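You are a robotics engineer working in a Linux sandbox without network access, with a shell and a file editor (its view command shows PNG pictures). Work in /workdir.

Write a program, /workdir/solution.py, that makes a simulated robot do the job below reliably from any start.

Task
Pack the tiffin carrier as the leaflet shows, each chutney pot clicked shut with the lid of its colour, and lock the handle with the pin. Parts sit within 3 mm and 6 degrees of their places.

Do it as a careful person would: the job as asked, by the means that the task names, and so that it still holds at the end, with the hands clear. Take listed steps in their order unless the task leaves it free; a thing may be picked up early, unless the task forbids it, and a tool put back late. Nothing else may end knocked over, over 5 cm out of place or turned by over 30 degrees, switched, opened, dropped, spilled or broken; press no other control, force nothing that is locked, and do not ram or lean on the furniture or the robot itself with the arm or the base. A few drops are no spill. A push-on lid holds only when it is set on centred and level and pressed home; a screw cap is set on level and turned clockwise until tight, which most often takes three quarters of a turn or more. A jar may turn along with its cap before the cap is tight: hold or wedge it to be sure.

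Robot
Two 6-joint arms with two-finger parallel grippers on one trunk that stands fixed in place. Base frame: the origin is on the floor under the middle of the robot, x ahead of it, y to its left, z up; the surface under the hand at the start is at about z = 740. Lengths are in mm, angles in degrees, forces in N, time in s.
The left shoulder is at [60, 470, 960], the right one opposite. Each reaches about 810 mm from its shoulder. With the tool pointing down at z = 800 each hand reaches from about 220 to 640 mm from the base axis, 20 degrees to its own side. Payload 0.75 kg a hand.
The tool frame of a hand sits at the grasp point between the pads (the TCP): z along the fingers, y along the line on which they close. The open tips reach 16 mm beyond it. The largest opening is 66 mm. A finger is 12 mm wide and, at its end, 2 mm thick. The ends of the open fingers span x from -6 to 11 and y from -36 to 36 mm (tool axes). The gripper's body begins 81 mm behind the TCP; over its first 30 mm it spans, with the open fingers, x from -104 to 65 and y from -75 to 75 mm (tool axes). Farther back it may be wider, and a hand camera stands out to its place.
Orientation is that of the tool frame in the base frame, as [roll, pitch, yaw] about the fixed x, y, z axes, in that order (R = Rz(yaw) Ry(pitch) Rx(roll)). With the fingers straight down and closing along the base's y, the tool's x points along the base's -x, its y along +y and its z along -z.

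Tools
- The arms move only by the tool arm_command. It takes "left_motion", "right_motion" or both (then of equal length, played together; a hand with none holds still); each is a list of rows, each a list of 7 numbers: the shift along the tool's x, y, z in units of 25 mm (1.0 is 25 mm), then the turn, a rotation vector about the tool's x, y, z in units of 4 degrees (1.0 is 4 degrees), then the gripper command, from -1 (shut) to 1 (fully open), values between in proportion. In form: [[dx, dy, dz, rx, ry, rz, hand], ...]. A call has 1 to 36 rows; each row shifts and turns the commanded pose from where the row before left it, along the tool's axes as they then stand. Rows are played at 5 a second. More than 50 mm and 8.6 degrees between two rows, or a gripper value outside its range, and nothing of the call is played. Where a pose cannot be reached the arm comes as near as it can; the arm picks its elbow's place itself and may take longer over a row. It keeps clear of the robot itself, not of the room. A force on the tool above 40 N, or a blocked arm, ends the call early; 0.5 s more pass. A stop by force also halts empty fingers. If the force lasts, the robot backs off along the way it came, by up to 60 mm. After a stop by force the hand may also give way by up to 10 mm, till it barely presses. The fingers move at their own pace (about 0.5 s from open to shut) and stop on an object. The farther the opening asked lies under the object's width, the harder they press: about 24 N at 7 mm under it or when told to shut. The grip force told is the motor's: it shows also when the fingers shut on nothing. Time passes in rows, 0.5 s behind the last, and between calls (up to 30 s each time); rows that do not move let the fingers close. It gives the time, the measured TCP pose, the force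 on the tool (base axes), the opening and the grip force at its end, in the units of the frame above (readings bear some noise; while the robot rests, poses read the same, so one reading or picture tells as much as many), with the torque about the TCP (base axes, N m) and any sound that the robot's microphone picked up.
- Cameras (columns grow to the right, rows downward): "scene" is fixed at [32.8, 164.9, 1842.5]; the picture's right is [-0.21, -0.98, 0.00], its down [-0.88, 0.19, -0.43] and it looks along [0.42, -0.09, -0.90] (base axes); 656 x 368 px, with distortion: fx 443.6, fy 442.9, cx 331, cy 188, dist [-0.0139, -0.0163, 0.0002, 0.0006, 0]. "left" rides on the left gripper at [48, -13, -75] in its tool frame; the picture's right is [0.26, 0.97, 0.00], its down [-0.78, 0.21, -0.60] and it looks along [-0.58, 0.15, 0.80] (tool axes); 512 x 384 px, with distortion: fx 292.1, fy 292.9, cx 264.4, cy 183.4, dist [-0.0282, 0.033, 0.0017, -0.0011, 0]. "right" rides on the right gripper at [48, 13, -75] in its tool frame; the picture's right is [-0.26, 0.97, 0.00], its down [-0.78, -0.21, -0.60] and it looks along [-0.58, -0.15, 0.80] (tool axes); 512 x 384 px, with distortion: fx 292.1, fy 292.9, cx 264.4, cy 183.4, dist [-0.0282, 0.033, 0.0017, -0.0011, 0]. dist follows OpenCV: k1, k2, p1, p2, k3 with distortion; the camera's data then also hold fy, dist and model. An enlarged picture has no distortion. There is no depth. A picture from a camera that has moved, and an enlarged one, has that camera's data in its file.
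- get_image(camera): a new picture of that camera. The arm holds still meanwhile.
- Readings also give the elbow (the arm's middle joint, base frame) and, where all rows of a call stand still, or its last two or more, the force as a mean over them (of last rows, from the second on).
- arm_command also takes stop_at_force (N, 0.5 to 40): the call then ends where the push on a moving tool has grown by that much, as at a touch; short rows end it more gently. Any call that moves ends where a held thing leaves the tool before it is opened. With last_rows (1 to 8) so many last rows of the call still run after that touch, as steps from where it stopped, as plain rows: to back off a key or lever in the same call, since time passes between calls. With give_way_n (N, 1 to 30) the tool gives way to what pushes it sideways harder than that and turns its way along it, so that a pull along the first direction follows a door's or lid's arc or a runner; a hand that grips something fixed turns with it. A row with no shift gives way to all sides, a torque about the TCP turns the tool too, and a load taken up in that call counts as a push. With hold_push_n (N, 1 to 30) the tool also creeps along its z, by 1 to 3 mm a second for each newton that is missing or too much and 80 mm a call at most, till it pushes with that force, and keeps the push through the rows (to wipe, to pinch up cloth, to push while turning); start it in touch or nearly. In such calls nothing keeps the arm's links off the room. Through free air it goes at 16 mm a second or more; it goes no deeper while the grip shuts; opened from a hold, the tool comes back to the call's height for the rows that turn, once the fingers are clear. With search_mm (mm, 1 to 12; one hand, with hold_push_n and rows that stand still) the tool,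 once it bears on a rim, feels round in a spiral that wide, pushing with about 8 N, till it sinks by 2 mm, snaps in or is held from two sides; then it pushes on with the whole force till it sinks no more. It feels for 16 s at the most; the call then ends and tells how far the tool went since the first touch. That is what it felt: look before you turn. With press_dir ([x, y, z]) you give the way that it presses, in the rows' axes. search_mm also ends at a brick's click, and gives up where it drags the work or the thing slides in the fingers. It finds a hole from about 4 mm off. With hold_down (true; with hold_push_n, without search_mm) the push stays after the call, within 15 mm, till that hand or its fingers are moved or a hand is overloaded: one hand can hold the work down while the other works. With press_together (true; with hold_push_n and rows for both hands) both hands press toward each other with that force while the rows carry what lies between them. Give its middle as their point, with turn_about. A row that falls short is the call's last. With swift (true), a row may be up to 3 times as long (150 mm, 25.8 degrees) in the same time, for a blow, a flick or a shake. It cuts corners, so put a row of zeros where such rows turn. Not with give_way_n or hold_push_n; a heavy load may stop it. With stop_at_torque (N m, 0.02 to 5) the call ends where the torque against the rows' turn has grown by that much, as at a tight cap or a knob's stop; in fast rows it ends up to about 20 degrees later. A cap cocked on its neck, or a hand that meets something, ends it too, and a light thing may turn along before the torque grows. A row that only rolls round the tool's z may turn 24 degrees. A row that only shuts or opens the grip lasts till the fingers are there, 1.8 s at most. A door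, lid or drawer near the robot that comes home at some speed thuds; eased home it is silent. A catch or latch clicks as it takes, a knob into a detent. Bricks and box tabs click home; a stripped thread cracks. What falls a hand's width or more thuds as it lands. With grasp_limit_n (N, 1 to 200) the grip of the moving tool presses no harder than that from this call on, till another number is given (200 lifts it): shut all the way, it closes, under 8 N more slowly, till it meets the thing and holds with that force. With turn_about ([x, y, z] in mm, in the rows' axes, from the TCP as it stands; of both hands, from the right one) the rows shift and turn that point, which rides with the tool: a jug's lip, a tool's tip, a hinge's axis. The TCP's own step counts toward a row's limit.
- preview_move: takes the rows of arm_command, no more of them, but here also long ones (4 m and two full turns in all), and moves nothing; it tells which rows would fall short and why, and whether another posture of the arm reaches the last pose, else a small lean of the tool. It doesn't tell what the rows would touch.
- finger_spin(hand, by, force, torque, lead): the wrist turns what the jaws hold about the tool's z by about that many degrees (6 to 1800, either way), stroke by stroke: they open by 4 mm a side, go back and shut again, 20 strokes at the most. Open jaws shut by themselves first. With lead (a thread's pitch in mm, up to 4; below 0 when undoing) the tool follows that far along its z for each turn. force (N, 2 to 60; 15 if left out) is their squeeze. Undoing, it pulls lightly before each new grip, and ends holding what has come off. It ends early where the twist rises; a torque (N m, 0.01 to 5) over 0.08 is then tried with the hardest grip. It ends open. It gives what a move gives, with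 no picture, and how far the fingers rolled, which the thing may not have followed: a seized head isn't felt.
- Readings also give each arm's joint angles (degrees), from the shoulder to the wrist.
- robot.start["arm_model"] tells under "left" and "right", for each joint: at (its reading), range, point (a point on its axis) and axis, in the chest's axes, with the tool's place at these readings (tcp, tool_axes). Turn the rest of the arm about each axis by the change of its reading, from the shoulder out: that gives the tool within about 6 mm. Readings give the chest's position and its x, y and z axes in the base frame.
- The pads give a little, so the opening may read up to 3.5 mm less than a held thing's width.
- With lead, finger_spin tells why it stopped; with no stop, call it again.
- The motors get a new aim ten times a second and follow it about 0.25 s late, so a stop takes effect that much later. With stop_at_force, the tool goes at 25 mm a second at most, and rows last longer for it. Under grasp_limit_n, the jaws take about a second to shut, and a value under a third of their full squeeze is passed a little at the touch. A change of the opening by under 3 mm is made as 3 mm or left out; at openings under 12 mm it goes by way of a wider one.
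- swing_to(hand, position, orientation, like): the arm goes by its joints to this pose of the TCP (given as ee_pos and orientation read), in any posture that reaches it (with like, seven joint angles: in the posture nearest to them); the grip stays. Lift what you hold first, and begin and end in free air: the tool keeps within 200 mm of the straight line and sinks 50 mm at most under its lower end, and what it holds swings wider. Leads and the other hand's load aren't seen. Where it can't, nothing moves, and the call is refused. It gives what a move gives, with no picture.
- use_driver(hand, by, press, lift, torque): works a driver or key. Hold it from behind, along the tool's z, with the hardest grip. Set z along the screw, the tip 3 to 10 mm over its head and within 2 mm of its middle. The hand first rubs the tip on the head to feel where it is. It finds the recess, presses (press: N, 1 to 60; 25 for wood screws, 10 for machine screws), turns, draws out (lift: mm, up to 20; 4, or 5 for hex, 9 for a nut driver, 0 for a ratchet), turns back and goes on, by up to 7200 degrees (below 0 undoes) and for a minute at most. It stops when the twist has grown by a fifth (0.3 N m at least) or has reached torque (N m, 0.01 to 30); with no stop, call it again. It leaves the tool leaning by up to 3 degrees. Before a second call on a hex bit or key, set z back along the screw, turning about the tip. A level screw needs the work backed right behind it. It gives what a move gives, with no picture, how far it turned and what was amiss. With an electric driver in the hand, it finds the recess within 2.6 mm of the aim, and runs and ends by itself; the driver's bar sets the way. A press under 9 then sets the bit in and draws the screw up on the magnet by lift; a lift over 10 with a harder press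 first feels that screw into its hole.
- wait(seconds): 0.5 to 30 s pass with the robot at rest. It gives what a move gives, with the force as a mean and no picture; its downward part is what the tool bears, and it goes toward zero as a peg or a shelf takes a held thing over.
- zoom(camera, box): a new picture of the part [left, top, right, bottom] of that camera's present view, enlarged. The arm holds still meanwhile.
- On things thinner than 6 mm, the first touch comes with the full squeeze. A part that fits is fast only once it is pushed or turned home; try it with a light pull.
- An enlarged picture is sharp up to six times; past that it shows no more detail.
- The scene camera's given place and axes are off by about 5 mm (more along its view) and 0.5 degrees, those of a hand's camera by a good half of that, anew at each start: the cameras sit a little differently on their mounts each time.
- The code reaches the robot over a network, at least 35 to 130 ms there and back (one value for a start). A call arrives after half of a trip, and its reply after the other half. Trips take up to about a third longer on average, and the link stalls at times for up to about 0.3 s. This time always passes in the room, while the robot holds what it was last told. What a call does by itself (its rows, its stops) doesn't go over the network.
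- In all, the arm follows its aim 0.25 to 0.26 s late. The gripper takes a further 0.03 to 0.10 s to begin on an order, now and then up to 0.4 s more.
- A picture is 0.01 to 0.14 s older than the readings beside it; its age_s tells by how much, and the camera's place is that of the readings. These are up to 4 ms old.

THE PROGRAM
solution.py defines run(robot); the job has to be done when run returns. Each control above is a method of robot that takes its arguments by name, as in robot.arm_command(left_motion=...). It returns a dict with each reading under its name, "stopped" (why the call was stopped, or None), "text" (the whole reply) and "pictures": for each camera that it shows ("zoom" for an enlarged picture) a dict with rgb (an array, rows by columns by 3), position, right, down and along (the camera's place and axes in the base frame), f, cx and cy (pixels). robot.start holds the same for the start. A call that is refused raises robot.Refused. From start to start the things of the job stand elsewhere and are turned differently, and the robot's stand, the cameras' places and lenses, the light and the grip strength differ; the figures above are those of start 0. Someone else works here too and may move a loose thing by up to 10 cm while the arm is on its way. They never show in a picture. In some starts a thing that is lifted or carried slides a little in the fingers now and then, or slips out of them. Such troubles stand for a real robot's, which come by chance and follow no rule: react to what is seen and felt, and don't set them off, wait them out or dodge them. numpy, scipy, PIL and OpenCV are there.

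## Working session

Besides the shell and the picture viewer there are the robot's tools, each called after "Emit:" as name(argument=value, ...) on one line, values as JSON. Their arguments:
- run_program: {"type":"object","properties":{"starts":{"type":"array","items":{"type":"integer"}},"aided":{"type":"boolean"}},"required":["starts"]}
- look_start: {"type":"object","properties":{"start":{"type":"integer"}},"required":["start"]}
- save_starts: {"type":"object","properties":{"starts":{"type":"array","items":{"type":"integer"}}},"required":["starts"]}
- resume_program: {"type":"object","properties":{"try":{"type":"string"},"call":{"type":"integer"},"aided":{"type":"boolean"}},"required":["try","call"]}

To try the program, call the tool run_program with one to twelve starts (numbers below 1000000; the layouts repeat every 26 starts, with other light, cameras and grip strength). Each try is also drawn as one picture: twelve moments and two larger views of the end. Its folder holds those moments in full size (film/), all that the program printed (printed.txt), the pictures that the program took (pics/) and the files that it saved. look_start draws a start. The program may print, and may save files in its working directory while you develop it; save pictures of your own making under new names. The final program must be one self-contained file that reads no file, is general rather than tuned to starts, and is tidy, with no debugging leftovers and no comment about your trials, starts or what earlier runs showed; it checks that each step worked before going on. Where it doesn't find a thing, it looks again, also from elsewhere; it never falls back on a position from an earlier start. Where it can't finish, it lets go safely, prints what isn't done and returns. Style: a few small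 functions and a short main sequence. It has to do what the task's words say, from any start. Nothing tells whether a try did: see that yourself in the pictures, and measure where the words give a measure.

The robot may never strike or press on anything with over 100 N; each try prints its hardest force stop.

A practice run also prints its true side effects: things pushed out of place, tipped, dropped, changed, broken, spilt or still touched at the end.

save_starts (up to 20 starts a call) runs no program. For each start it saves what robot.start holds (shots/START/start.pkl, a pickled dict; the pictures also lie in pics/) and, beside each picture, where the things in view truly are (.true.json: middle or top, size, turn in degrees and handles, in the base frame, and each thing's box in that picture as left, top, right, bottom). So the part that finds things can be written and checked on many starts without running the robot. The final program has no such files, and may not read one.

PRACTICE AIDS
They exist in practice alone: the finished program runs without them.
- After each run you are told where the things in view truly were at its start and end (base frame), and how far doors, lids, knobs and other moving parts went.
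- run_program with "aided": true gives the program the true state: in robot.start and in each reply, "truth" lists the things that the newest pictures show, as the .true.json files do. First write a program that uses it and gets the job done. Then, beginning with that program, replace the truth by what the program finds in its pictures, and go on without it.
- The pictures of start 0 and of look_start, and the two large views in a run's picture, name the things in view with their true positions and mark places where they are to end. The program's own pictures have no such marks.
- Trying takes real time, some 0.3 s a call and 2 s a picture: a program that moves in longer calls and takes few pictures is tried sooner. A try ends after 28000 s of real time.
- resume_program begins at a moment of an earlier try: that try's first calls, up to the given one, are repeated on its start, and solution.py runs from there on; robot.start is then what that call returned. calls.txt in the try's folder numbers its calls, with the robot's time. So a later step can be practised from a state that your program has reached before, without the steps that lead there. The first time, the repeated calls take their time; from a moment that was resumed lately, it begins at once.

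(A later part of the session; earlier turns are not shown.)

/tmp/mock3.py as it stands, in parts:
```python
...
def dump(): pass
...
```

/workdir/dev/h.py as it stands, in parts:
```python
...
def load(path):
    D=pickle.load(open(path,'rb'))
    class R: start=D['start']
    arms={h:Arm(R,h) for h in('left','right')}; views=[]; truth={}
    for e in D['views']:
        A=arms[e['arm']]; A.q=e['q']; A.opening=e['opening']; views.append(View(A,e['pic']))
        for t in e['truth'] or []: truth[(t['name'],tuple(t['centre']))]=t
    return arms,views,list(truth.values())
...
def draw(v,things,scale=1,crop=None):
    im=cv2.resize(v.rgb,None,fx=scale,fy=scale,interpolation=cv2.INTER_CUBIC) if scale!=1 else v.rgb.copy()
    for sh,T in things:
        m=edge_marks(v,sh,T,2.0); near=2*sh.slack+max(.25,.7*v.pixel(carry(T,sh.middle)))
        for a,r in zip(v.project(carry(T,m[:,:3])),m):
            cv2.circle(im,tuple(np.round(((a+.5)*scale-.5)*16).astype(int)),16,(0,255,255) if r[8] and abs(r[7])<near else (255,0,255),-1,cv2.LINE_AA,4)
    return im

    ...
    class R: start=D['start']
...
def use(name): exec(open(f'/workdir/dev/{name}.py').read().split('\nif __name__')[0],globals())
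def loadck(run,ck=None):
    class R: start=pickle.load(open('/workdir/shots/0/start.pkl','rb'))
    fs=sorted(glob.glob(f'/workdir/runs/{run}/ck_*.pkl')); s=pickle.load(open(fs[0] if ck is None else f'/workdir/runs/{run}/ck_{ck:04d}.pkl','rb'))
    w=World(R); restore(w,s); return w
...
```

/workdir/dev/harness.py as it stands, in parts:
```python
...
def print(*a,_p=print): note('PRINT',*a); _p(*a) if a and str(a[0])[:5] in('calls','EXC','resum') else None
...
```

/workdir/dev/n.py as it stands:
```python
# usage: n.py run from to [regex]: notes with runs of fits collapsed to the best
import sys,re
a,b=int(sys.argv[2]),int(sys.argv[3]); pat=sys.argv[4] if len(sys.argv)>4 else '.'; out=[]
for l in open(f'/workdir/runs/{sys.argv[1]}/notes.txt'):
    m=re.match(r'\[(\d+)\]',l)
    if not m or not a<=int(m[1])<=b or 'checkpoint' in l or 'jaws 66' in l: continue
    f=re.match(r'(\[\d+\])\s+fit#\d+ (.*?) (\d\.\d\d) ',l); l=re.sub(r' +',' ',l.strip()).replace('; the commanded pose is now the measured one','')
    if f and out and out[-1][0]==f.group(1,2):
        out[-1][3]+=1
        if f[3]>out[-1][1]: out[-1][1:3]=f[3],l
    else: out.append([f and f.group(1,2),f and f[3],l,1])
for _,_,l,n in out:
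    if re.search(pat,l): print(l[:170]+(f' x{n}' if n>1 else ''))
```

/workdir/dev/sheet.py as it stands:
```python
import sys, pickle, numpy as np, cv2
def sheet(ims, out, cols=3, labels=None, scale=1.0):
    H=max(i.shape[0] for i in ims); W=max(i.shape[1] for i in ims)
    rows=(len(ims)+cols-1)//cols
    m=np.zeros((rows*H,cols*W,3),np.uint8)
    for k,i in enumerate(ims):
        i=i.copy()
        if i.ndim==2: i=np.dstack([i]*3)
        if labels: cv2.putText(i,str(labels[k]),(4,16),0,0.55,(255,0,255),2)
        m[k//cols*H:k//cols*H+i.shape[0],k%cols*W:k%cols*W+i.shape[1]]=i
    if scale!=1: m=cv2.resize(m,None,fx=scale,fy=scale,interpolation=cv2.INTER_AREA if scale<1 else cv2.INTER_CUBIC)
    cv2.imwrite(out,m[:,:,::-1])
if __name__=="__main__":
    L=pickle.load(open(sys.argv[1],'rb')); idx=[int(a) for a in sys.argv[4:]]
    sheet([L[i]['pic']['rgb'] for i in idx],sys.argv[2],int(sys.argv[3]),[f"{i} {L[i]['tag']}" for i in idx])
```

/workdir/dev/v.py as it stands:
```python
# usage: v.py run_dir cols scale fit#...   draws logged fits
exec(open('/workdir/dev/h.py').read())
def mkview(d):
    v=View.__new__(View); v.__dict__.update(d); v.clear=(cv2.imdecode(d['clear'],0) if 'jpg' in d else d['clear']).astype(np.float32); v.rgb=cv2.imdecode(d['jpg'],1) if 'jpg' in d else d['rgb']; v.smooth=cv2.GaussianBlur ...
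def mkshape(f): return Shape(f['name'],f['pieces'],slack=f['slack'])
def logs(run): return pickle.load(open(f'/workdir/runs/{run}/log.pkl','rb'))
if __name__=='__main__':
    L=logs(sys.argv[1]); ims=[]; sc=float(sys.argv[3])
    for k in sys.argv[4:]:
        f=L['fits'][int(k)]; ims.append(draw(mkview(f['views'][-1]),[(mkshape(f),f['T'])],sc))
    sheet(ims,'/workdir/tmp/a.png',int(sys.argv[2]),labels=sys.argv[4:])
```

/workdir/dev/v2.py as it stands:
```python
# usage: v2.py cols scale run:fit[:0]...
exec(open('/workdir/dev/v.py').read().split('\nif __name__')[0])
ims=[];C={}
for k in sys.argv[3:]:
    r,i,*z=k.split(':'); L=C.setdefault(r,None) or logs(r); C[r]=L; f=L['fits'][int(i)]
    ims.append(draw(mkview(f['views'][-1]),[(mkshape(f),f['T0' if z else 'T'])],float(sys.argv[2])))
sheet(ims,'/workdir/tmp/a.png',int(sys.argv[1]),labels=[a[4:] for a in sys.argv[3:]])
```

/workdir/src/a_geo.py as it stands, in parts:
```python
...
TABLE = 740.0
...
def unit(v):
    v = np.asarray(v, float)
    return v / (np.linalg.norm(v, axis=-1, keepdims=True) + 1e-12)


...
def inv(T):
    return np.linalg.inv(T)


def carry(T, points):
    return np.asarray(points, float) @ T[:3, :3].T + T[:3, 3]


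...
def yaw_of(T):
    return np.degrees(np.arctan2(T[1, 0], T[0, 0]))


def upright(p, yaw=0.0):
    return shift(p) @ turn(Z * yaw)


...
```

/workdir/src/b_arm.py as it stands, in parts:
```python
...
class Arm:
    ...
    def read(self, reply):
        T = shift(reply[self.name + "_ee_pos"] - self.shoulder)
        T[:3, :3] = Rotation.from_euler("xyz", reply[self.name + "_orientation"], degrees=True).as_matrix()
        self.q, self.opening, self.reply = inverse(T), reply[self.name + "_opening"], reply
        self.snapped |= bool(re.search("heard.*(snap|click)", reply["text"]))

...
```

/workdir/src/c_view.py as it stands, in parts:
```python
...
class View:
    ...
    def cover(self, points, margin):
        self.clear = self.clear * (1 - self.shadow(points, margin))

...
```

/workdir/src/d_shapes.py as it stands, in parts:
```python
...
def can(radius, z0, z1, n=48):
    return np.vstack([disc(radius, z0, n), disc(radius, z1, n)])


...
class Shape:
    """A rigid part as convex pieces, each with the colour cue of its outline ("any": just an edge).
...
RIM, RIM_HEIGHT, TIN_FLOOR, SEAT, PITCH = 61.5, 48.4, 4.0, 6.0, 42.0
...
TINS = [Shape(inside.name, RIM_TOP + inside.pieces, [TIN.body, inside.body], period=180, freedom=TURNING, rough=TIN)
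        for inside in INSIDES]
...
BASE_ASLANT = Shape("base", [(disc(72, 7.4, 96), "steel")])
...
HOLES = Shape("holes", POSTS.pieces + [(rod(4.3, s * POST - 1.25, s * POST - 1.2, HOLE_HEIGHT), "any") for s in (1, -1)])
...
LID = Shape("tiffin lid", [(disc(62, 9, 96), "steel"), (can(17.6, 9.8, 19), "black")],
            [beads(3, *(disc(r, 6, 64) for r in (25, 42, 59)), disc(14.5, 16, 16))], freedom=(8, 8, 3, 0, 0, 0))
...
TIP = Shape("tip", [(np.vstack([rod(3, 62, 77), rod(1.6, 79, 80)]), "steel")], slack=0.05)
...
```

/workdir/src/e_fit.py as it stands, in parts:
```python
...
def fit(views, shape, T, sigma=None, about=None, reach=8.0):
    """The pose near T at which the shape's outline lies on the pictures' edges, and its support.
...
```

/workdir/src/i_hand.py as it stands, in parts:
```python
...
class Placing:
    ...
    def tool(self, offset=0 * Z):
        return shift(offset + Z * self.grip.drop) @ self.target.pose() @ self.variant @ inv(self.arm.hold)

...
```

```bash
cd /workdir && cat > dev/t72.py <<'E'
exec(open('/workdir/dev/h.py').read()); use('v')
out=[]
for d in sorted(glob.glob('/workdir/runs/029_*')):
    L=logs(d.split('/')[-1])
    for l in open(d+'/notes.txt'):
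        m=re.match(r'\[(\d+)\] SEEN (\S+ tin|tiffin lid) .*in carrier \[(.*?)\] \[\(\[(.*?)\], (.*?), (\d+)\)',l)
        if not m: continue
        n=int(m[1]); side=[f for f in L['fits'] if f['n']==n]; B=[f for f in side if f['name']=='base']
        if B: out.append(dict(run=d[-11:],n=n,name=m[2],truth=np.array(m[4].split(','),float),tilt=int(m[6]),side=side[0]['views'][0],T0=side[0]['T0'],B0=B[0]['T0']))
pickle.dump(out,open('tmp/insp2.pkl','wb'))
E
python3 dev/t72.py; cat > dev/t73.py <<'E'
exec(open('/workdir/dev/h.py').read()); use('v')
D=pickle.load(open('/workdir/tmp/insp2.pkl','rb')); SH={s.name:s for s in TINS+[LID]}; KNOB=Shape('knob',LID.pieces[1:]); R={}
for o in pickle.load(open('/workdir/tmp/insp.pkl','rb')):
    z=TABLE+SEAT+PITCH*round((o['Tside'][2,3]-TABLE-SEAT)/PITCH); C=o['Cprior']; 
    D.append(dict(o,T0=upright([*o['Tside'][:2,3],C[2,3]],yaw_of(o['Tside'])),B0=upright([0,0,TABLE+C[2,3]-z],yaw_of(o['C'])),old=1))
for o in D:
    v=mkview(o['side']); sh=SH[o['name']]; yaw=2*bool(sh.period); level=o['T0']; look=KNOB if sh is LID else sh
    for reach in (6.0,3.0): level,s=fit([v],look,level,[3,3,0.5,0,0,yaw],reach=reach)
    be=upright([*level[:2,3],o['B0'][2,3]],yaw_of(o['B0'])); v.cover(carry(be,can(60,10,(level-be)[2,3]+sh.pieces[0][0][0,2])),1.0)
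    B,sb=fit([v],BASE_ASLANT,be,[4,4,0.3,0,0,0],reach=7.0); e=(inv(B)@level)[:3,3]
    d=unit(v.eye-level[:3,3])
    if not o['tilt']: R.setdefault((o['name'],o.get('old',0)),[]).append(np.r_[e[:2]-o['truth'][:2],level[2,3]-o['T0'][2,3],B[2,3]-be[2,3],s,np.hypot(*d[:2])/d[2]])
for k,v in sorted(R.items()): v=np.array(v); print(k,len(v),'mean',v.mean(0),'std',v.std(0),'min share',v[:,4].min())
E
python3 dev/t73.py
```

```text
('quartered tin', 0) 14 mean [-0.2   1.19  0.61 -0.03  0.68  0.82] std [0.32 0.47 0.31 0.01 0.04 0.05] min share 0.5921052631578947
('quartered tin', 1) 27 mean [-0.09  0.97  0.64 -0.04  0.72  0.73] std [0.51 0.53 0.39 0.01 0.07 0.07] min share 0.618421052631579
('ribbed tin', 0) 10 mean [ 0.04  0.33  0.62 -0.03  0.84  0.61] std [0.34 0.43 0.26 0.01 0.04 0.03] min share 0.7592592592592593
('ribbed tin', 1) 23 mean [-0.05  0.33  0.72 -0.03  0.85  0.58] std [0.39 0.4  0.23 0.01 0.03 0.04] min share 0.7870370370370371
('three-well tin', 0) 10 mean [-0.02  0.79  0.46 -0.04  0.7   0.72] std [0.39 0.57 0.2  0.01 0.05 0.04] min share 0.6346153846153846
('three-well tin', 1) 18 mean [-0.07  0.69  0.56 -0.03  0.69  0.67] std [0.43 0.36 0.23 0.01 0.03 0.04] min share 0.6423076923076924
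('tiffin lid', 0) 13 mean [-0.4   0.54  0.21 -0.03  1.    0.93] std [0.52 0.83 0.12 0.02 0.   0.04] min share 1.0
('tiffin lid', 1) 23 mean [-0.26  0.78  0.28 -0.03  1.    0.86] std [0.52 0.58 0.12 0.01 0.   0.03] min share 1.0
```

```bash
cd /workdir && for s in 79:900:1025 80:1143:1372 87:1188:1342; do IFS=: read a b c <<<"$s"; echo == $a; python3 - $a $b $c <<'E'
import sys,re
for l in open(f'runs/029_start{sys.argv[1]}/notes.txt'):
    m=re.match(r'\[(\d+)\]',l)
    if m and int(sys.argv[2])<=int(m[1])<=int(sys.argv[3]) and 'thread_pin' in l: print(l[:28],l.strip().split('], [')[-4:])
E
python3 dev/n.py 029_start$a $b $c 'pin hand|tip hand|holes|PRINT|PLAN' | cut -c1-90; done
```

```text
== 79
[935]   thread_pin 0 yaw 89. ['0.4, 0.1, 0.3', '0.2, -0.0, 0.6', '0.0, -0.2, 0.2', '11.9, 8.5, 1.5]]']
[952]   thread_pin 0 yaw 89. ['1.1, 0.9, 0.1', '0.7, 0.7, 0.4', '-0.1, 0.4, 0.3', '4.0, 3.4, -0.2]]']
[978]   thread_pin 1 yaw 88. ['1.1, 1.3, -1.3', '0.4, 0.1, -0.2', '1.4, 0.4, 0.8', '4.3, 4.1, 0.9]]']
[1000]   thread_pin 1 yaw 90 ['0.3, -0.5, -0.6', '0.2, 0.5, -0.6', '0.3, 0.4, -0.9', '4.9, 3.6, -0.8]]']
[1023]   thread_pin 2 yaw 91 ['0.6, 0.9, -0.5', '0.6, 0.7, 0.2', '0.3, 0.0, -0.1', '1.6, 0.7, -0.2]]']
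[915] fit#495 pin hand 0.90 [ 0.2 0.8 -0.5] [0.7 0. 0.1]
[918] fit#496 pin hand 0.53 [ 0.4 0.1 -0.6] [-0.1 0.6 -0.2]
[919] fit#497 tip hand 0.48 [-0. 0. 0.] [ 0. 0. -0.1]
[921] fit#498 pin hand 0.45 [ 0.4 0.1 -0.6] [-0. 1. 0.1]
[922] fit#499 tip hand 0.55 [-0. 0. 0.] [ 0. -0. -0.2]
[926] fit#502 holes 0.68 [-0.7 0. 0.4] [0. 0. 0.2] x5
[941] fit#515 pin hand 0.91 [ 0.1 -0. -0.3] [-0.1 0.5 -0.5]
[942] fit#516 tip hand 0.52 [0. 0. 0.] [ 0. -0.1 -0. ]
[947] fit#519 holes 0.68 [ 0. -0. 0.1] [0. 0. 0.3] x5
[958] fit#532 pin hand 0.91 [-0.4 0.1 0.2] [ 0. 0.7 -0. ]
[959] fit#533 tip hand 0.78 [-0. 0. -0.] [ 0. -0.2 -0.1]
[962] fit#534 pin hand 0.81 [-0.3 0. 0.1] [ 0. 0.6 -0.1]
[963] fit#535 tip hand 0.78 [0. 0. 0.] [ 0. -0.1 -0.1]
[967] fit#537 holes 0.55 [-0.5 0. -0.4] [ 0. 0. -0.1] x5
[985] fit#551 pin hand 0.90 [ 0.1 -0.2 -0. ] [0. 1. 0.2]
[986] fit#552 tip hand 0.62 [0. 0. 0.] [-0. -0.1 -0.1]
[991] fit#555 holes 0.68 [-0.1 -0. 0.5] [0. 0. 0.5] x5
[1007] fit#568 pin hand 0.92 [-0. 0.1 0.2] [0. 0.8 0.1]
[1008] fit#569 tip hand 0.56 [ 0. -0. 0.] [ 0. -0.2 -0.1]
[1013] fit#572 holes 0.61 [ 0.4 -0.1 0.2] [0. 0. 0.6] x5
== 80
[1170]   thread_pin 0 yaw 86 ['-0.0, 0.3, 1.1', '0.8, -0.6, 1.8', '0.5, 0.9, -0.2', '12.5, 5.2, 4.0]]']
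[1213]   thread_pin 1 yaw 88 ['0.1, -0.8, -3.4', '-0.6, 0.1, -2.3', '-0.1, -0.0, -2.1', '4.4, 2.8, -1.0]]']
[1249]   thread_pin 1 yaw 88 ['1.8, 0.8, -0.6', '-0.1, 0.7, -0.4', '-0.1, 0.7, -0.3', '5.2, 4.1, -0.0]]']
[1277]   thread_pin 0 yaw 88 ['1.2, 0.5, 2.4', '0.6, 1.2, 1.2', '0.2, 0.8, 0.5', '5.1, 2.0, 0.2]]']
[1370]   thread_pin 2 yaw 90 ['-0.1, 1.0, -1.6', '-0.7, -0.7, -0.5', '-0.6, 0.2, -2.0', '0.6, 0.3, -0.5]]']
[1143] PLAN pin right 0.13 l15 t0 d0 [300.9 80.6 764.2] -> [485.2 77.4 899.9]
[1159] fit#596 pin hand 0.91 [-0.1 -0.9 -1.2] [-0.5 0. -0.2]
[1162] fit#597 pin hand 0.52 [ 0.2 -0. -0.1] [0. 0.9 0. ]
[1163] fit#598 tip hand 0.53 [ 0. 0. -0.] [ 0. -0.1 -0. ]
[1167] fit#601 holes 0.61 [-0.4 0.2 1. ] [ 0. 0. -0.2] x5
[1175] fit#614 pin hand 0.62 [ 0.1 -0.2 0. ] [-0. 0.7 -0.1]
[1176] fit#615 tip hand 0.40 [ 0. -0. -0.] [-0. -0. -0.1]
[1178] fit#616 pin hand 0.62 [-0. -0.1 0.2] [ 0. 0.1 -0. ]
[1179] fit#617 tip hand 0.33 [ 0. -0. 0.] [ 0. 0.1 -0.1]
[1181] fit#618 pin hand 0.59 [-0. -0. 0.1] [0. 0.8 0. ]
[1182] fit#619 tip hand 0.40 [ 0. -0. -0.] [-0. -0.1 -0.1]
[1184] fit#620 pin hand 0.69 [ 0. -0.1 0. ] [-0. 0.8 -0.1]
[1185] fit#621 tip hand 0.40 [ 0. 0. -0.] [-0. -0.1 -0.1]
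[1188] fit#622 pin hand 0.81 [ 0.4 0.1 -1.1] [ 0.5 -0.2 1.7]
[1189] fit#623 tip hand 0.30 [-0. 0. -0.] [-0. 0. -0.1]
[1191] fit#624 pin hand 0.07 [-0.5 0.1 -0.3] [-0.2 0.3 -0.4]
[1192] fit#625 tip hand 0.08 [0. 0. 0.] [ 0. -0. 0.]
[1194] fit#626 pin hand 0.91 [-0.5 -0. -0.2] [0.2 1.1 0.9]
[1195] fit#627 tip hand 0.68 [ 0. -0. 0.] [ 0. -0.1 0. ]
[1197] fit#628 pin hand 0.86 [-0.5 -0. -0.2] [0.2 1. 0.9]
[1198] fit#629 tip hand 0.68 [ 0. -0. -0.] [-0. -0. 0.]
[1202] fit#633 holes 0.63 [0.3 0.1 0.5] [0. 0. 0.1] x5
[1219] fit#645 pin hand 0.68 [ 0.3 0.1 -0. ] [-0.1 0.3 -0.4]
[1220] fit#646 tip hand 0.45 [-0. 0. 0.] [ 0. -0. -0.2]
[1222] fit#647 pin hand 0.58 [ 0.3 0.1 -0. ] [-0. 0.2 -0.3]
[1223] fit#648 tip hand 0.26 [-0. 0. -0.] [-0. -0. -0.2]
[1225] fit#649 pin hand 0.64 [0.2 0. 0.2] [-0.1 0.8 -0.6]
[1226] fit#650 tip hand 0.42 [0. 0. 0.] [-0. -0. -0.1]
[1228] fit#651 pin hand 0.67 [ 0.3 -0.1 0.1] [-0.1 0.3 -0.5]
[1229] fit#652 tip hand 0.29 [ 0. 0. -0.] [0. 0. 0.1]
[1231] fit#653 pin hand 0.37 [ 0.1 -0.2 -0. ] [-0.3 0.5 -0.4]
[1232] fit#654 tip hand 0.12 [0. 0. 0.] [-0. 0. -0.3]
[1235] fit#655 pin hand 0.48 [0.2 0.1 0. ] [-0.1 0.6 -0.4]
[1236] fit#656 tip hand 0.55 [ 0. 0. -0.] [-0. -0.2 -0.2]
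[1240] fit#660 holes 0.59 [ 0.6 -0. 0. ] [0. 0. 0.7] x5
[1255] fit#672 pin hand 0.75 [ 0.6 -0.1 2.1] [0.1 0.7 0.4]
[1256] fit#673 tip hand 0.50 [-0. 0. 0.] [-0. -0.1 -0.1]
[1258] fit#674 pin hand 0.59 [ 0.5 -0. 1.9] [0. 0.1 0.2]
[1259] fit#675 tip hand 0.19 [0. 0. 0.] [-0. 0.1 -0.1]
[1261] fit#676 pin hand 0.65 [0.7 0.1 2. ] [0.1 0.3 0.3]
[1262] fit#677 tip hand 0.41 [ 0. 0. -0.] [-0. -0.2 -0.1]
[1264] fit#678 pin hand 0.72 [ 0.5 -0.2 2.2] [0. 0.2 0.2]
[1265] fit#679 tip hand 0.44 [-0. 0. -0.] [-0. -0.1 -0.1]
[1268] fit#680 pin hand 0.83 [ 0.5 -0.1 2.3] [0. 0.2 0.1]
[1269] fit#681 tip hand 0.59 [-0. -0. 0.] [-0. -0.2 0. ]
[1273] fit#684 holes 0.61 [-0.2 0.2 -0.1] [0. 0. 0.1] x5
[1282] fit#697 pin hand 0.61 [0. 0.1 0.9] [-0. -0. -0.2]
[1283] fit#698 tip hand 0.33 [-0. -0. 0.] [-0. 0.1 -0.1]
[1285] fit#699 pin hand 0.56 [-0. -0. 1.] [-0. 0.1 -0.2]
[1286] fit#700 tip hand 0.30 [-0. 0. 0.] [ 0. 0. -0.1]
[1288] fit#701 pin hand 0.54 [0.2 0.1 0.7] [-0. -0. -0.2]
[1289] fit#702 tip hand 0.27 [0. 0. 0.] [ 0. 0.1 -0.1]
[1291] fit#703 pin hand 0.60 [0. 0.1 0.9] [-0. 0.3 -0. ]
[1292] fit#704 tip hand 0.40 [-0. -0. -0.] [ 0. -0.1 -0.3]
[1295] fit#705 pin hand 0.87 [ 0. -0. 1.] [-0.1 0. -0.3]
[1296] fit#706 tip hand 0.37 [-0. -0. -0.] [ 0. -0. 0.]
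[1298] fit#707 pin hand 0.41 [0.1 0. 0.9] [-0. 0.1 -0.1]
[1299] fit#708 tip hand 0.37 [-0. 0. 0.] [-0. 0.2 -0.1]
[1301] fit#709 pin hand 0.79 [0.1 0.1 0.9] [ 0. 0.5 -0. ]
[1302] fit#710 tip hand 0.43 [ 0. 0. -0.] [-0. -0.2 -0.2]
[1304] fit#711 pin hand 0.24 [0. 0.1 0.2] [-0.2 0.3 -0.3]
[1305] fit#712 tip hand 0.31 [ 0. -0. 0.] [ 0. -0. 0.1]
[1305] PRINT the pin's tip is not to be seen
[1309] fit#713 pin hand 0.80 [0.1 0.1 1. ] [ 0.2 8.2 -0.1]
[1332] PLAN pin right 0.13 l15 t0 d0 [301.7 83.1 763.4] -> [486.9 76.9 900.1]
[1349] fit#727 pin hand 0.92 [ 0.3 0.2 -0.7] [ 0.3 -0.1 0. ]
[1352] fit#728 pin hand 0.54 [ 0.2 0.1 -0.3] [0. 0.8 0.1]
[1353] fit#729 tip hand 0.80 [-0. 0. 0.] [-0. 0. -0.1]
[1357] fit#733 holes 0.58 [0.1 0.1 0.7] [0. 0. 0.8] x5
== 87
[1220]   thread_pin 0 yaw 83 ['-0.5, -0.4, 1.3', '-0.6, -0.2, -1.0', '-0.1, -0.2, -0.4', '5.3, 4.6, 0.2]]']
[1278]   thread_pin 0 yaw 83 ['0.8, 0.2, 2.9', '0.2, 1.2, 0.6', '0.4, 0.0, -0.2', '5.4, 5.2, 0.2]]']
[1312]   thread_pin 0 yaw 83 ['0.6, 1.0, -0.2', '0.9, -0.6, 0.8', '0.7, -0.2, -0.0', '10.6, 6.2, 2.1]]']
[1341]   thread_pin 2 yaw 83 ['-0.9, 0.4, -1.8', '-1.3, -0.6, -1.5', '-0.7, -0.1, -0.6', '-0.4, -0.1, -0.1]]']
[1188] PLAN pin right 0.14 l15 t0 d0 [314.7 125.9 765. ] -> [506.5 109.5 899.3]
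[1207] fit#711 pin hand 0.91 [ 0. -0.2 -0.6] [-0.2 0.3 0.1]
[1210] fit#712 pin hand 0.47 [ 0.5 0.1 -0.8] [0. 0.8 0. ]
[1211] fit#713 tip hand 0.58 [0. 0. 0.] [-0. -0. -0.]
[1215] fit#716 holes 0.71 [-0.5 0.2 0.7] [ 0. -0. 0.2] x5
[1223] PRINT the carrier is not where it was
[1227] fit#720 pin hand 0.92 [-0. 0. 0.] [0.2 1.4 0.3]
[1250] PLAN pin right 0.14 l15 t0 d0 [315.6 127.6 762.3] -> [506.9 109.7 899.3]
[1268] fit#734 pin hand 0.87 [ 0.2 -0.6 -2.2] [-0.5 -0. 0. ]
[1271] fit#735 pin hand 0.51 [ 0.6 0.1 -0.9] [0. 1.1 0.1]
[1272] fit#736 tip hand 0.60 [ 0. -0. 0.] [ 0. -0.1 -0.1]
[1276] fit#739 holes 0.67 [-0.5 0.1 0.3] [-0. 0. -0.] x5
[1283] fit#752 pin hand 0.38 [-0.2 -0.1 0. ] [-0.1 0.8 -0.3]
[1284] fit#753 tip hand 0.35 [0. 0. 0.] [-0. -0. -0.]
[1286] fit#754 pin hand 0.68 [-0.4 -0.1 0.4] [0. 0.9 0.2]
[1287] fit#755 tip hand 0.50 [-0. -0. 0.] [ 0. 0. -0.]
[1289] fit#756 pin hand 0.43 [ 0.2 -0.1 0.3] [0. 0.7 0.1]
[1290] fit#757 tip hand 0.37 [ 0. -0. -0.] [-0. 0.2 -0.2]
[1292] fit#758 pin hand 0.43 [ 0.3 -0.1 0.2] [0.1 0.5 0.4]
[1293] fit#759 tip hand 0.67 [0. 0. 0.] [ 0. -0. 0.]
[1295] fit#760 pin hand 0.74 [ 0.1 -0.1 0.6] [0.1 1. 0.5]
[1296] fit#761 tip hand 0.47 [-0. -0. 0.] [-0. 0. -0.]
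[1298] fit#762 pin hand 0.53 [ 0.1 -0.1 0.4] [ 0.1 -0.1 0.3]
[1299] fit#763 tip hand 0.10 [-0. 0. 0.] [-0. 0.1 -0.2]
[1301] fit#764 pin hand 0.70 [ 0.3 -0.1 0.3] [0.2 0.7 0.5]
[1302] fit#765 tip hand 0.53 [ 0. 0. -0.] [ 0. -0.1 -0. ]
[1306] fit#768 holes 0.69 [0.3 0. 0.3] [ 0. -0. 0.] x5
[1317] fit#781 pin hand 0.82 [0.1 0.1 0. ] [-0.1 0.1 -0.2]
[1318] fit#782 tip hand 0.43 [0. 0. 0.] [-0. -0.1 -0. ]
[1320] fit#783 pin hand 0.59 [0.1 0.1 0.1] [-0.1 0.3 -0.3]
[1321] fit#784 tip hand 0.28 [ 0. -0. 0.] [-0. -0.1 -0.2]
[1323] fit#785 pin hand 0.57 [ 0.2 0. -0.2] [-0.1 0.8 -0.3]
[1324] fit#786 tip hand 0.53 [0. 0. 0.] [ 0. 0. -0.1]
[1328] fit#789 holes 0.78 [ 0.1 -0. -0. ] [ 0. 0. -0.] x5
```

```bash
cd /workdir && python3 dev/v2.py 4 1 029_start79:502 029_start79:519 029_start80:601 029_start80:684 029_start87:716 029_start87:739 029_start87:768 029_start87:789 029_start79:499 029_start80:598 029_start87:713 029_start87:736
```

```text
(no output)
```

View /workdir/tmp/a.png

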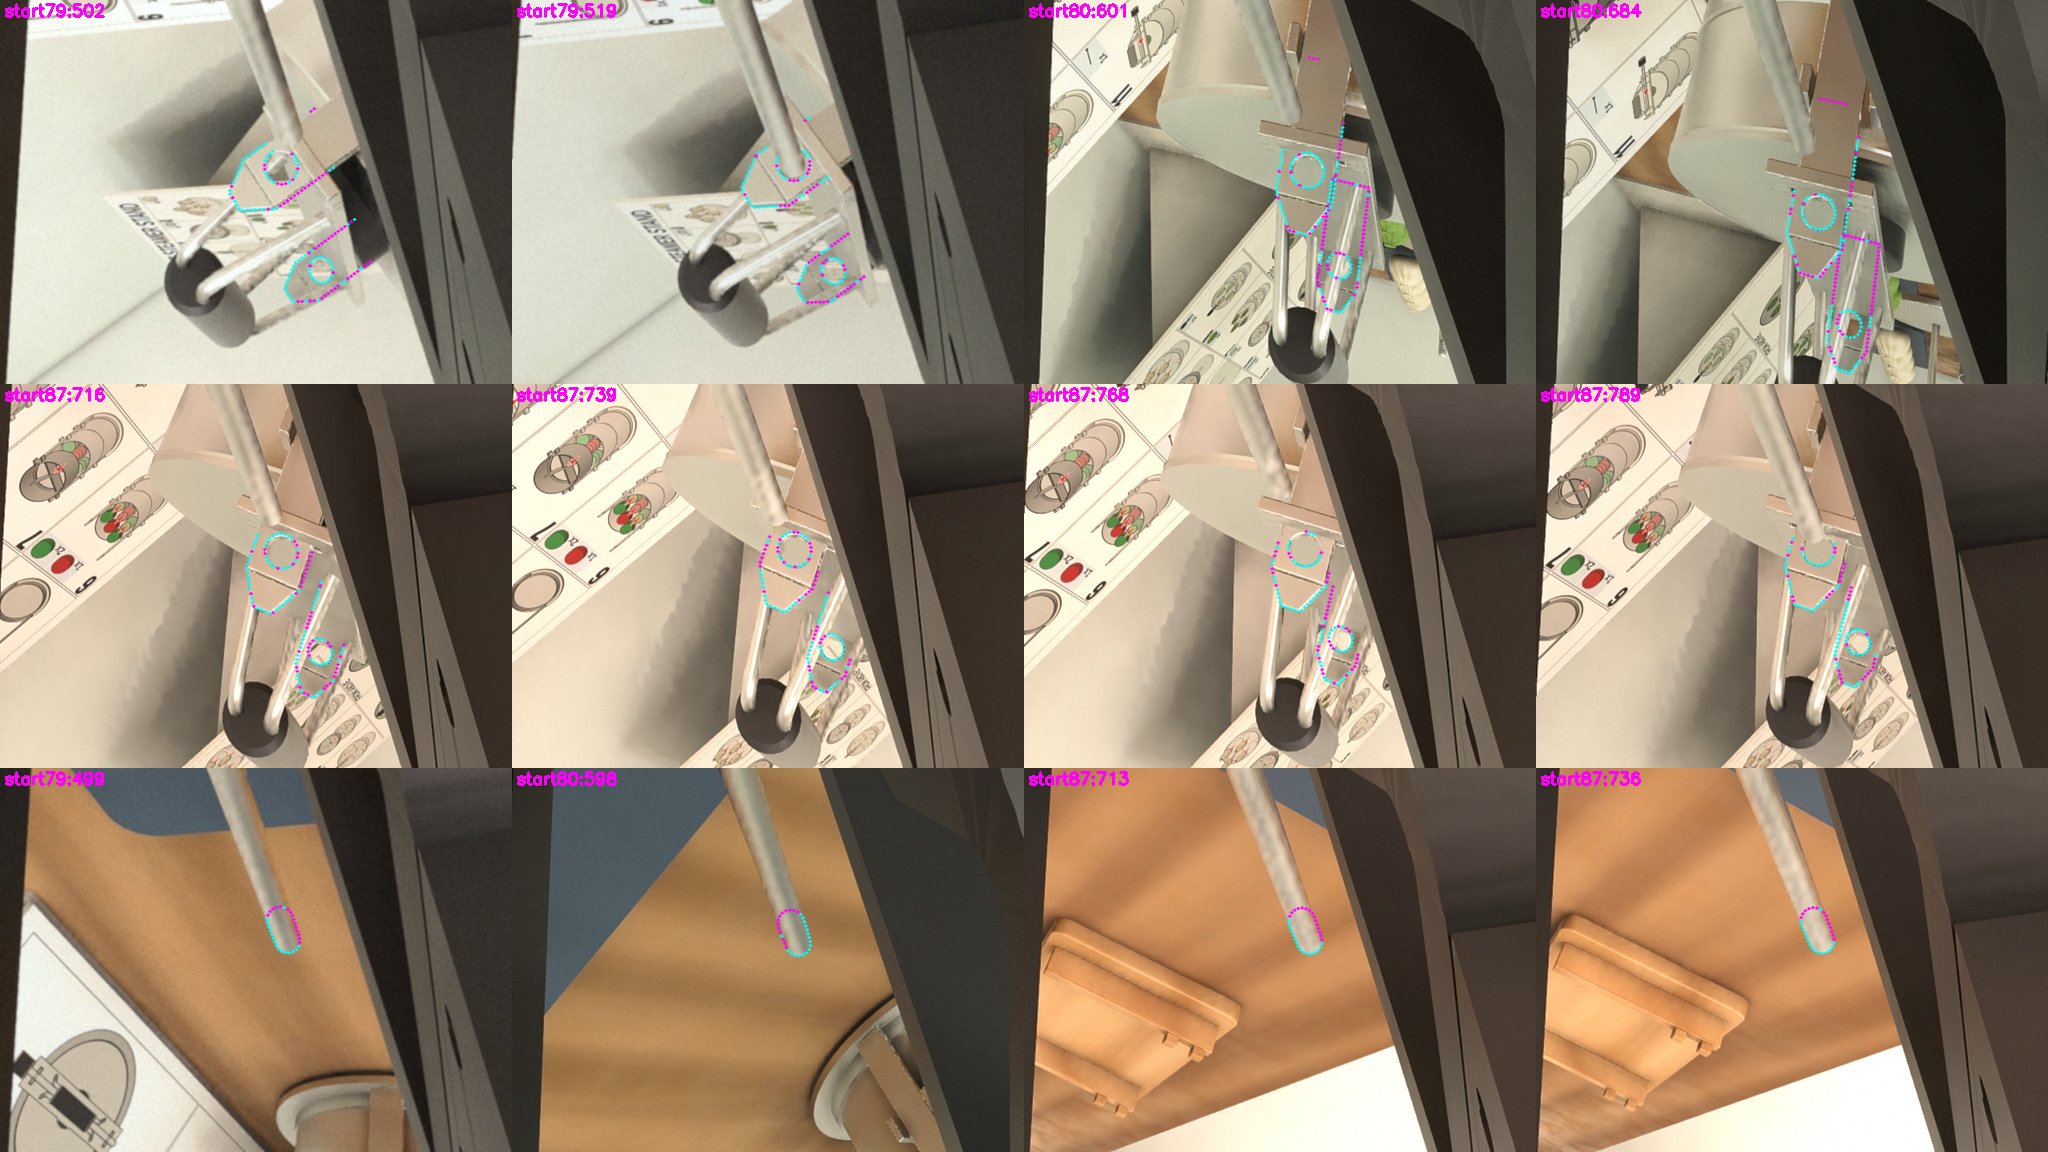

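```bash
cd /workdir && cat > dev/t74.py <<'E'
exec(open('/workdir/dev/h.py').read()); use('v')
np.set_printoptions(precision=1)
ims=[]
for st in (78,79,80,81,82,87,90):
    run=f'029_start{st}'; L=logs(run); w=loadck(run); hold=None; seen=set()
    res={int(m[1]):m[2] for l in L['notes'] for m in [re.match(r'\[(\d+)\]\s+thread_pin (\d)',l)] if m}
    for f in L['fits']:
        if f['name']=='tip' and f['share']>0.5: hold=inv(f['views'][0]['tool'])@f['T']
        if f['name']=='holes' and f['n'] not in seen:
            seen.add(f['n']); end=min(k for k in res if k>f['n']); mv=[m for m in L['moves'] if f['n']<m['n']<=end]; a=w.arms[int(mv[0]['side']<0)]
            C=f['T']; tip=carry(hold,[80,0,0]); F=inv(C)[:3,:3]
            rows=[(carry(inv(C)@a.tool(m['wish']),tip)[0], F@(carry(a.tool(m['q']),tip)-carry(a.tool(m['wish']),tip))) for m in mv]
            k=[i for i,r in enumerate(rows) if r[0]>-70][0]
            print(st,f['n'],'res',res[end],'tip in hand',tip,'roll',round(float(np.degrees(np.arcsin((F@a.tool(mv[0]['wish'])[:3,1])[2])))),'settles',k,*[f'{r[0]:.0f}:{r[1]}' for r in rows[k-1:k+2]])
            if res[end]=='0' and len(ims)<8: v=mkview(f['views'][0]); ims.append(draw(v,[(TIP,v.tool@hold),(HOLES,C)],2)[100:500,330:810])
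sheet(ims,'/workdir/tmp/a.png',4)
E
python3 dev/t74.py
```

```text
78 1134 res 2 tip in hand [-162.4   -1.1   54.6] roll -29 settles 6 -77:[-0.2  0.2 -0.5] -64:[-0.4 -0.1  0.7] -51:[-0.3 -0.6  1.5]
79 926 res 0 tip in hand [-163.9   -1.    51.8] roll -64 settles 8 -77:[ 0.   0.7 -0.3] -64:[-12.1 -12.   -4.1]
79 947 res 0 tip in hand [-164.2    0.6   49.6] roll -64 settles 4 -77:[ 0.1 -0.   0.1] -64:[-4.1 -4.6 -0.4]
79 967 res 1 tip in hand [-165.9    1.    42.4] roll -69 settles 4 -77:[ 0.1 -0.3  0.3] -64:[-1.  -1.4  0.7] -51:[-1.2 -1.5  0.4]
79 991 res 1 tip in hand [-165.8    0.5   42.2] roll -64 settles 2 -77:[ 0.2 -0.3  0.5] -64:[ 0.5 -0.2  1.7] -51:[-0.6 -0.3  2.1]
79 1013 res 2 tip in hand [-165.8    0.7   42.7] roll -64 settles 2 -77:[-0.1 -0.2  0.1] -64:[ 0.  -0.3  0.7] -51:[-0.3 -0.8 -0.3]
80 1167 res 0 tip in hand [-163.3    1.2   53.3] roll -21 settles 2 -77:[-0.5 -0.1  0.4] -64:[-12.8  -6.7  -7.6]
80 1202 res 1 tip in hand [-166.4   -1.6   40. ] roll -21 settles 4 -77:[-0.1 -0.   0.9] -64:[-0.6  0.5  1.2] -51:[-0.5  0.2  1.7]
80 1240 res 1 tip in hand [-165.8    0.3   42.5] roll -21 settles 2 -77:[ 0.3  0.1 -0.4] -64:[-0.3 -0.2 -1.5] -51:[-1.8 -0.2 -0.5]
80 1273 res 0 tip in hand [-165.9   -0.3   40.6] roll -21 settles 3 -77:[-0.2 -0.3 -0.6] -64:[-5.2 -2.5 -1.7]
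80 1357 res 2 tip in hand [-160.2   -0.5   53.9] roll -15 settles 5 -77:[ 0.8  0.1 -0.1] -64:[1.3 0.3 2.3] -51:[-0.3 -0.3  0.5]
81 918 res 2 tip in hand [-162.6   -0.8   52.4] roll -49 settles 7 -77:[-0.4 -0.7 -0.7] -64:[ 0.4 -0.2 -1.2] -51:[ 0.5 -0.5 -0.4]
82 1251 res 2 tip in hand [-162.1   -0.5   53. ] roll -30 settles 7 -77:[ 0.1 -0.4  0.5] -64:[-1.2 -0.2 -0.1] -51:[-0.9 -0.1  1.8]
87 1215 res 0 tip in hand [-162.1    0.3   53.8] roll -30 settles 4 -77:[ 0.1  0.8 -0.5] -64:[-5.4 -6.  -1.7]
87 1276 res 0 tip in hand [-162.     1.7   51.3] roll -31 settles 1 -77:[-0.5  0.1 -0. ] -64:[-5.5 -6.1 -2.2]
87 1306 res 0 tip in hand [-159.5    0.1   60.3] roll -26 settles 5 -77:[-0.8  0.  -0.5] -64:[-10.8  -7.9  -5.1]
87 1328 res 2 tip in hand [-159.5    1.3   59.6] roll -26 settles 5 -77:[ 0.1 -0.9  0.3] -64:[-0.3  0.2  0.2] -51:[1.  0.5 0.5]
90 1415 res 2 tip in hand [-162.    -1.1   55.6] roll -44 settles 4 -77:[-0.6  0.3 -0.5] -64:[ 1.2  0.4 -0.8] -51:[-0.   0.5  1.4]
```

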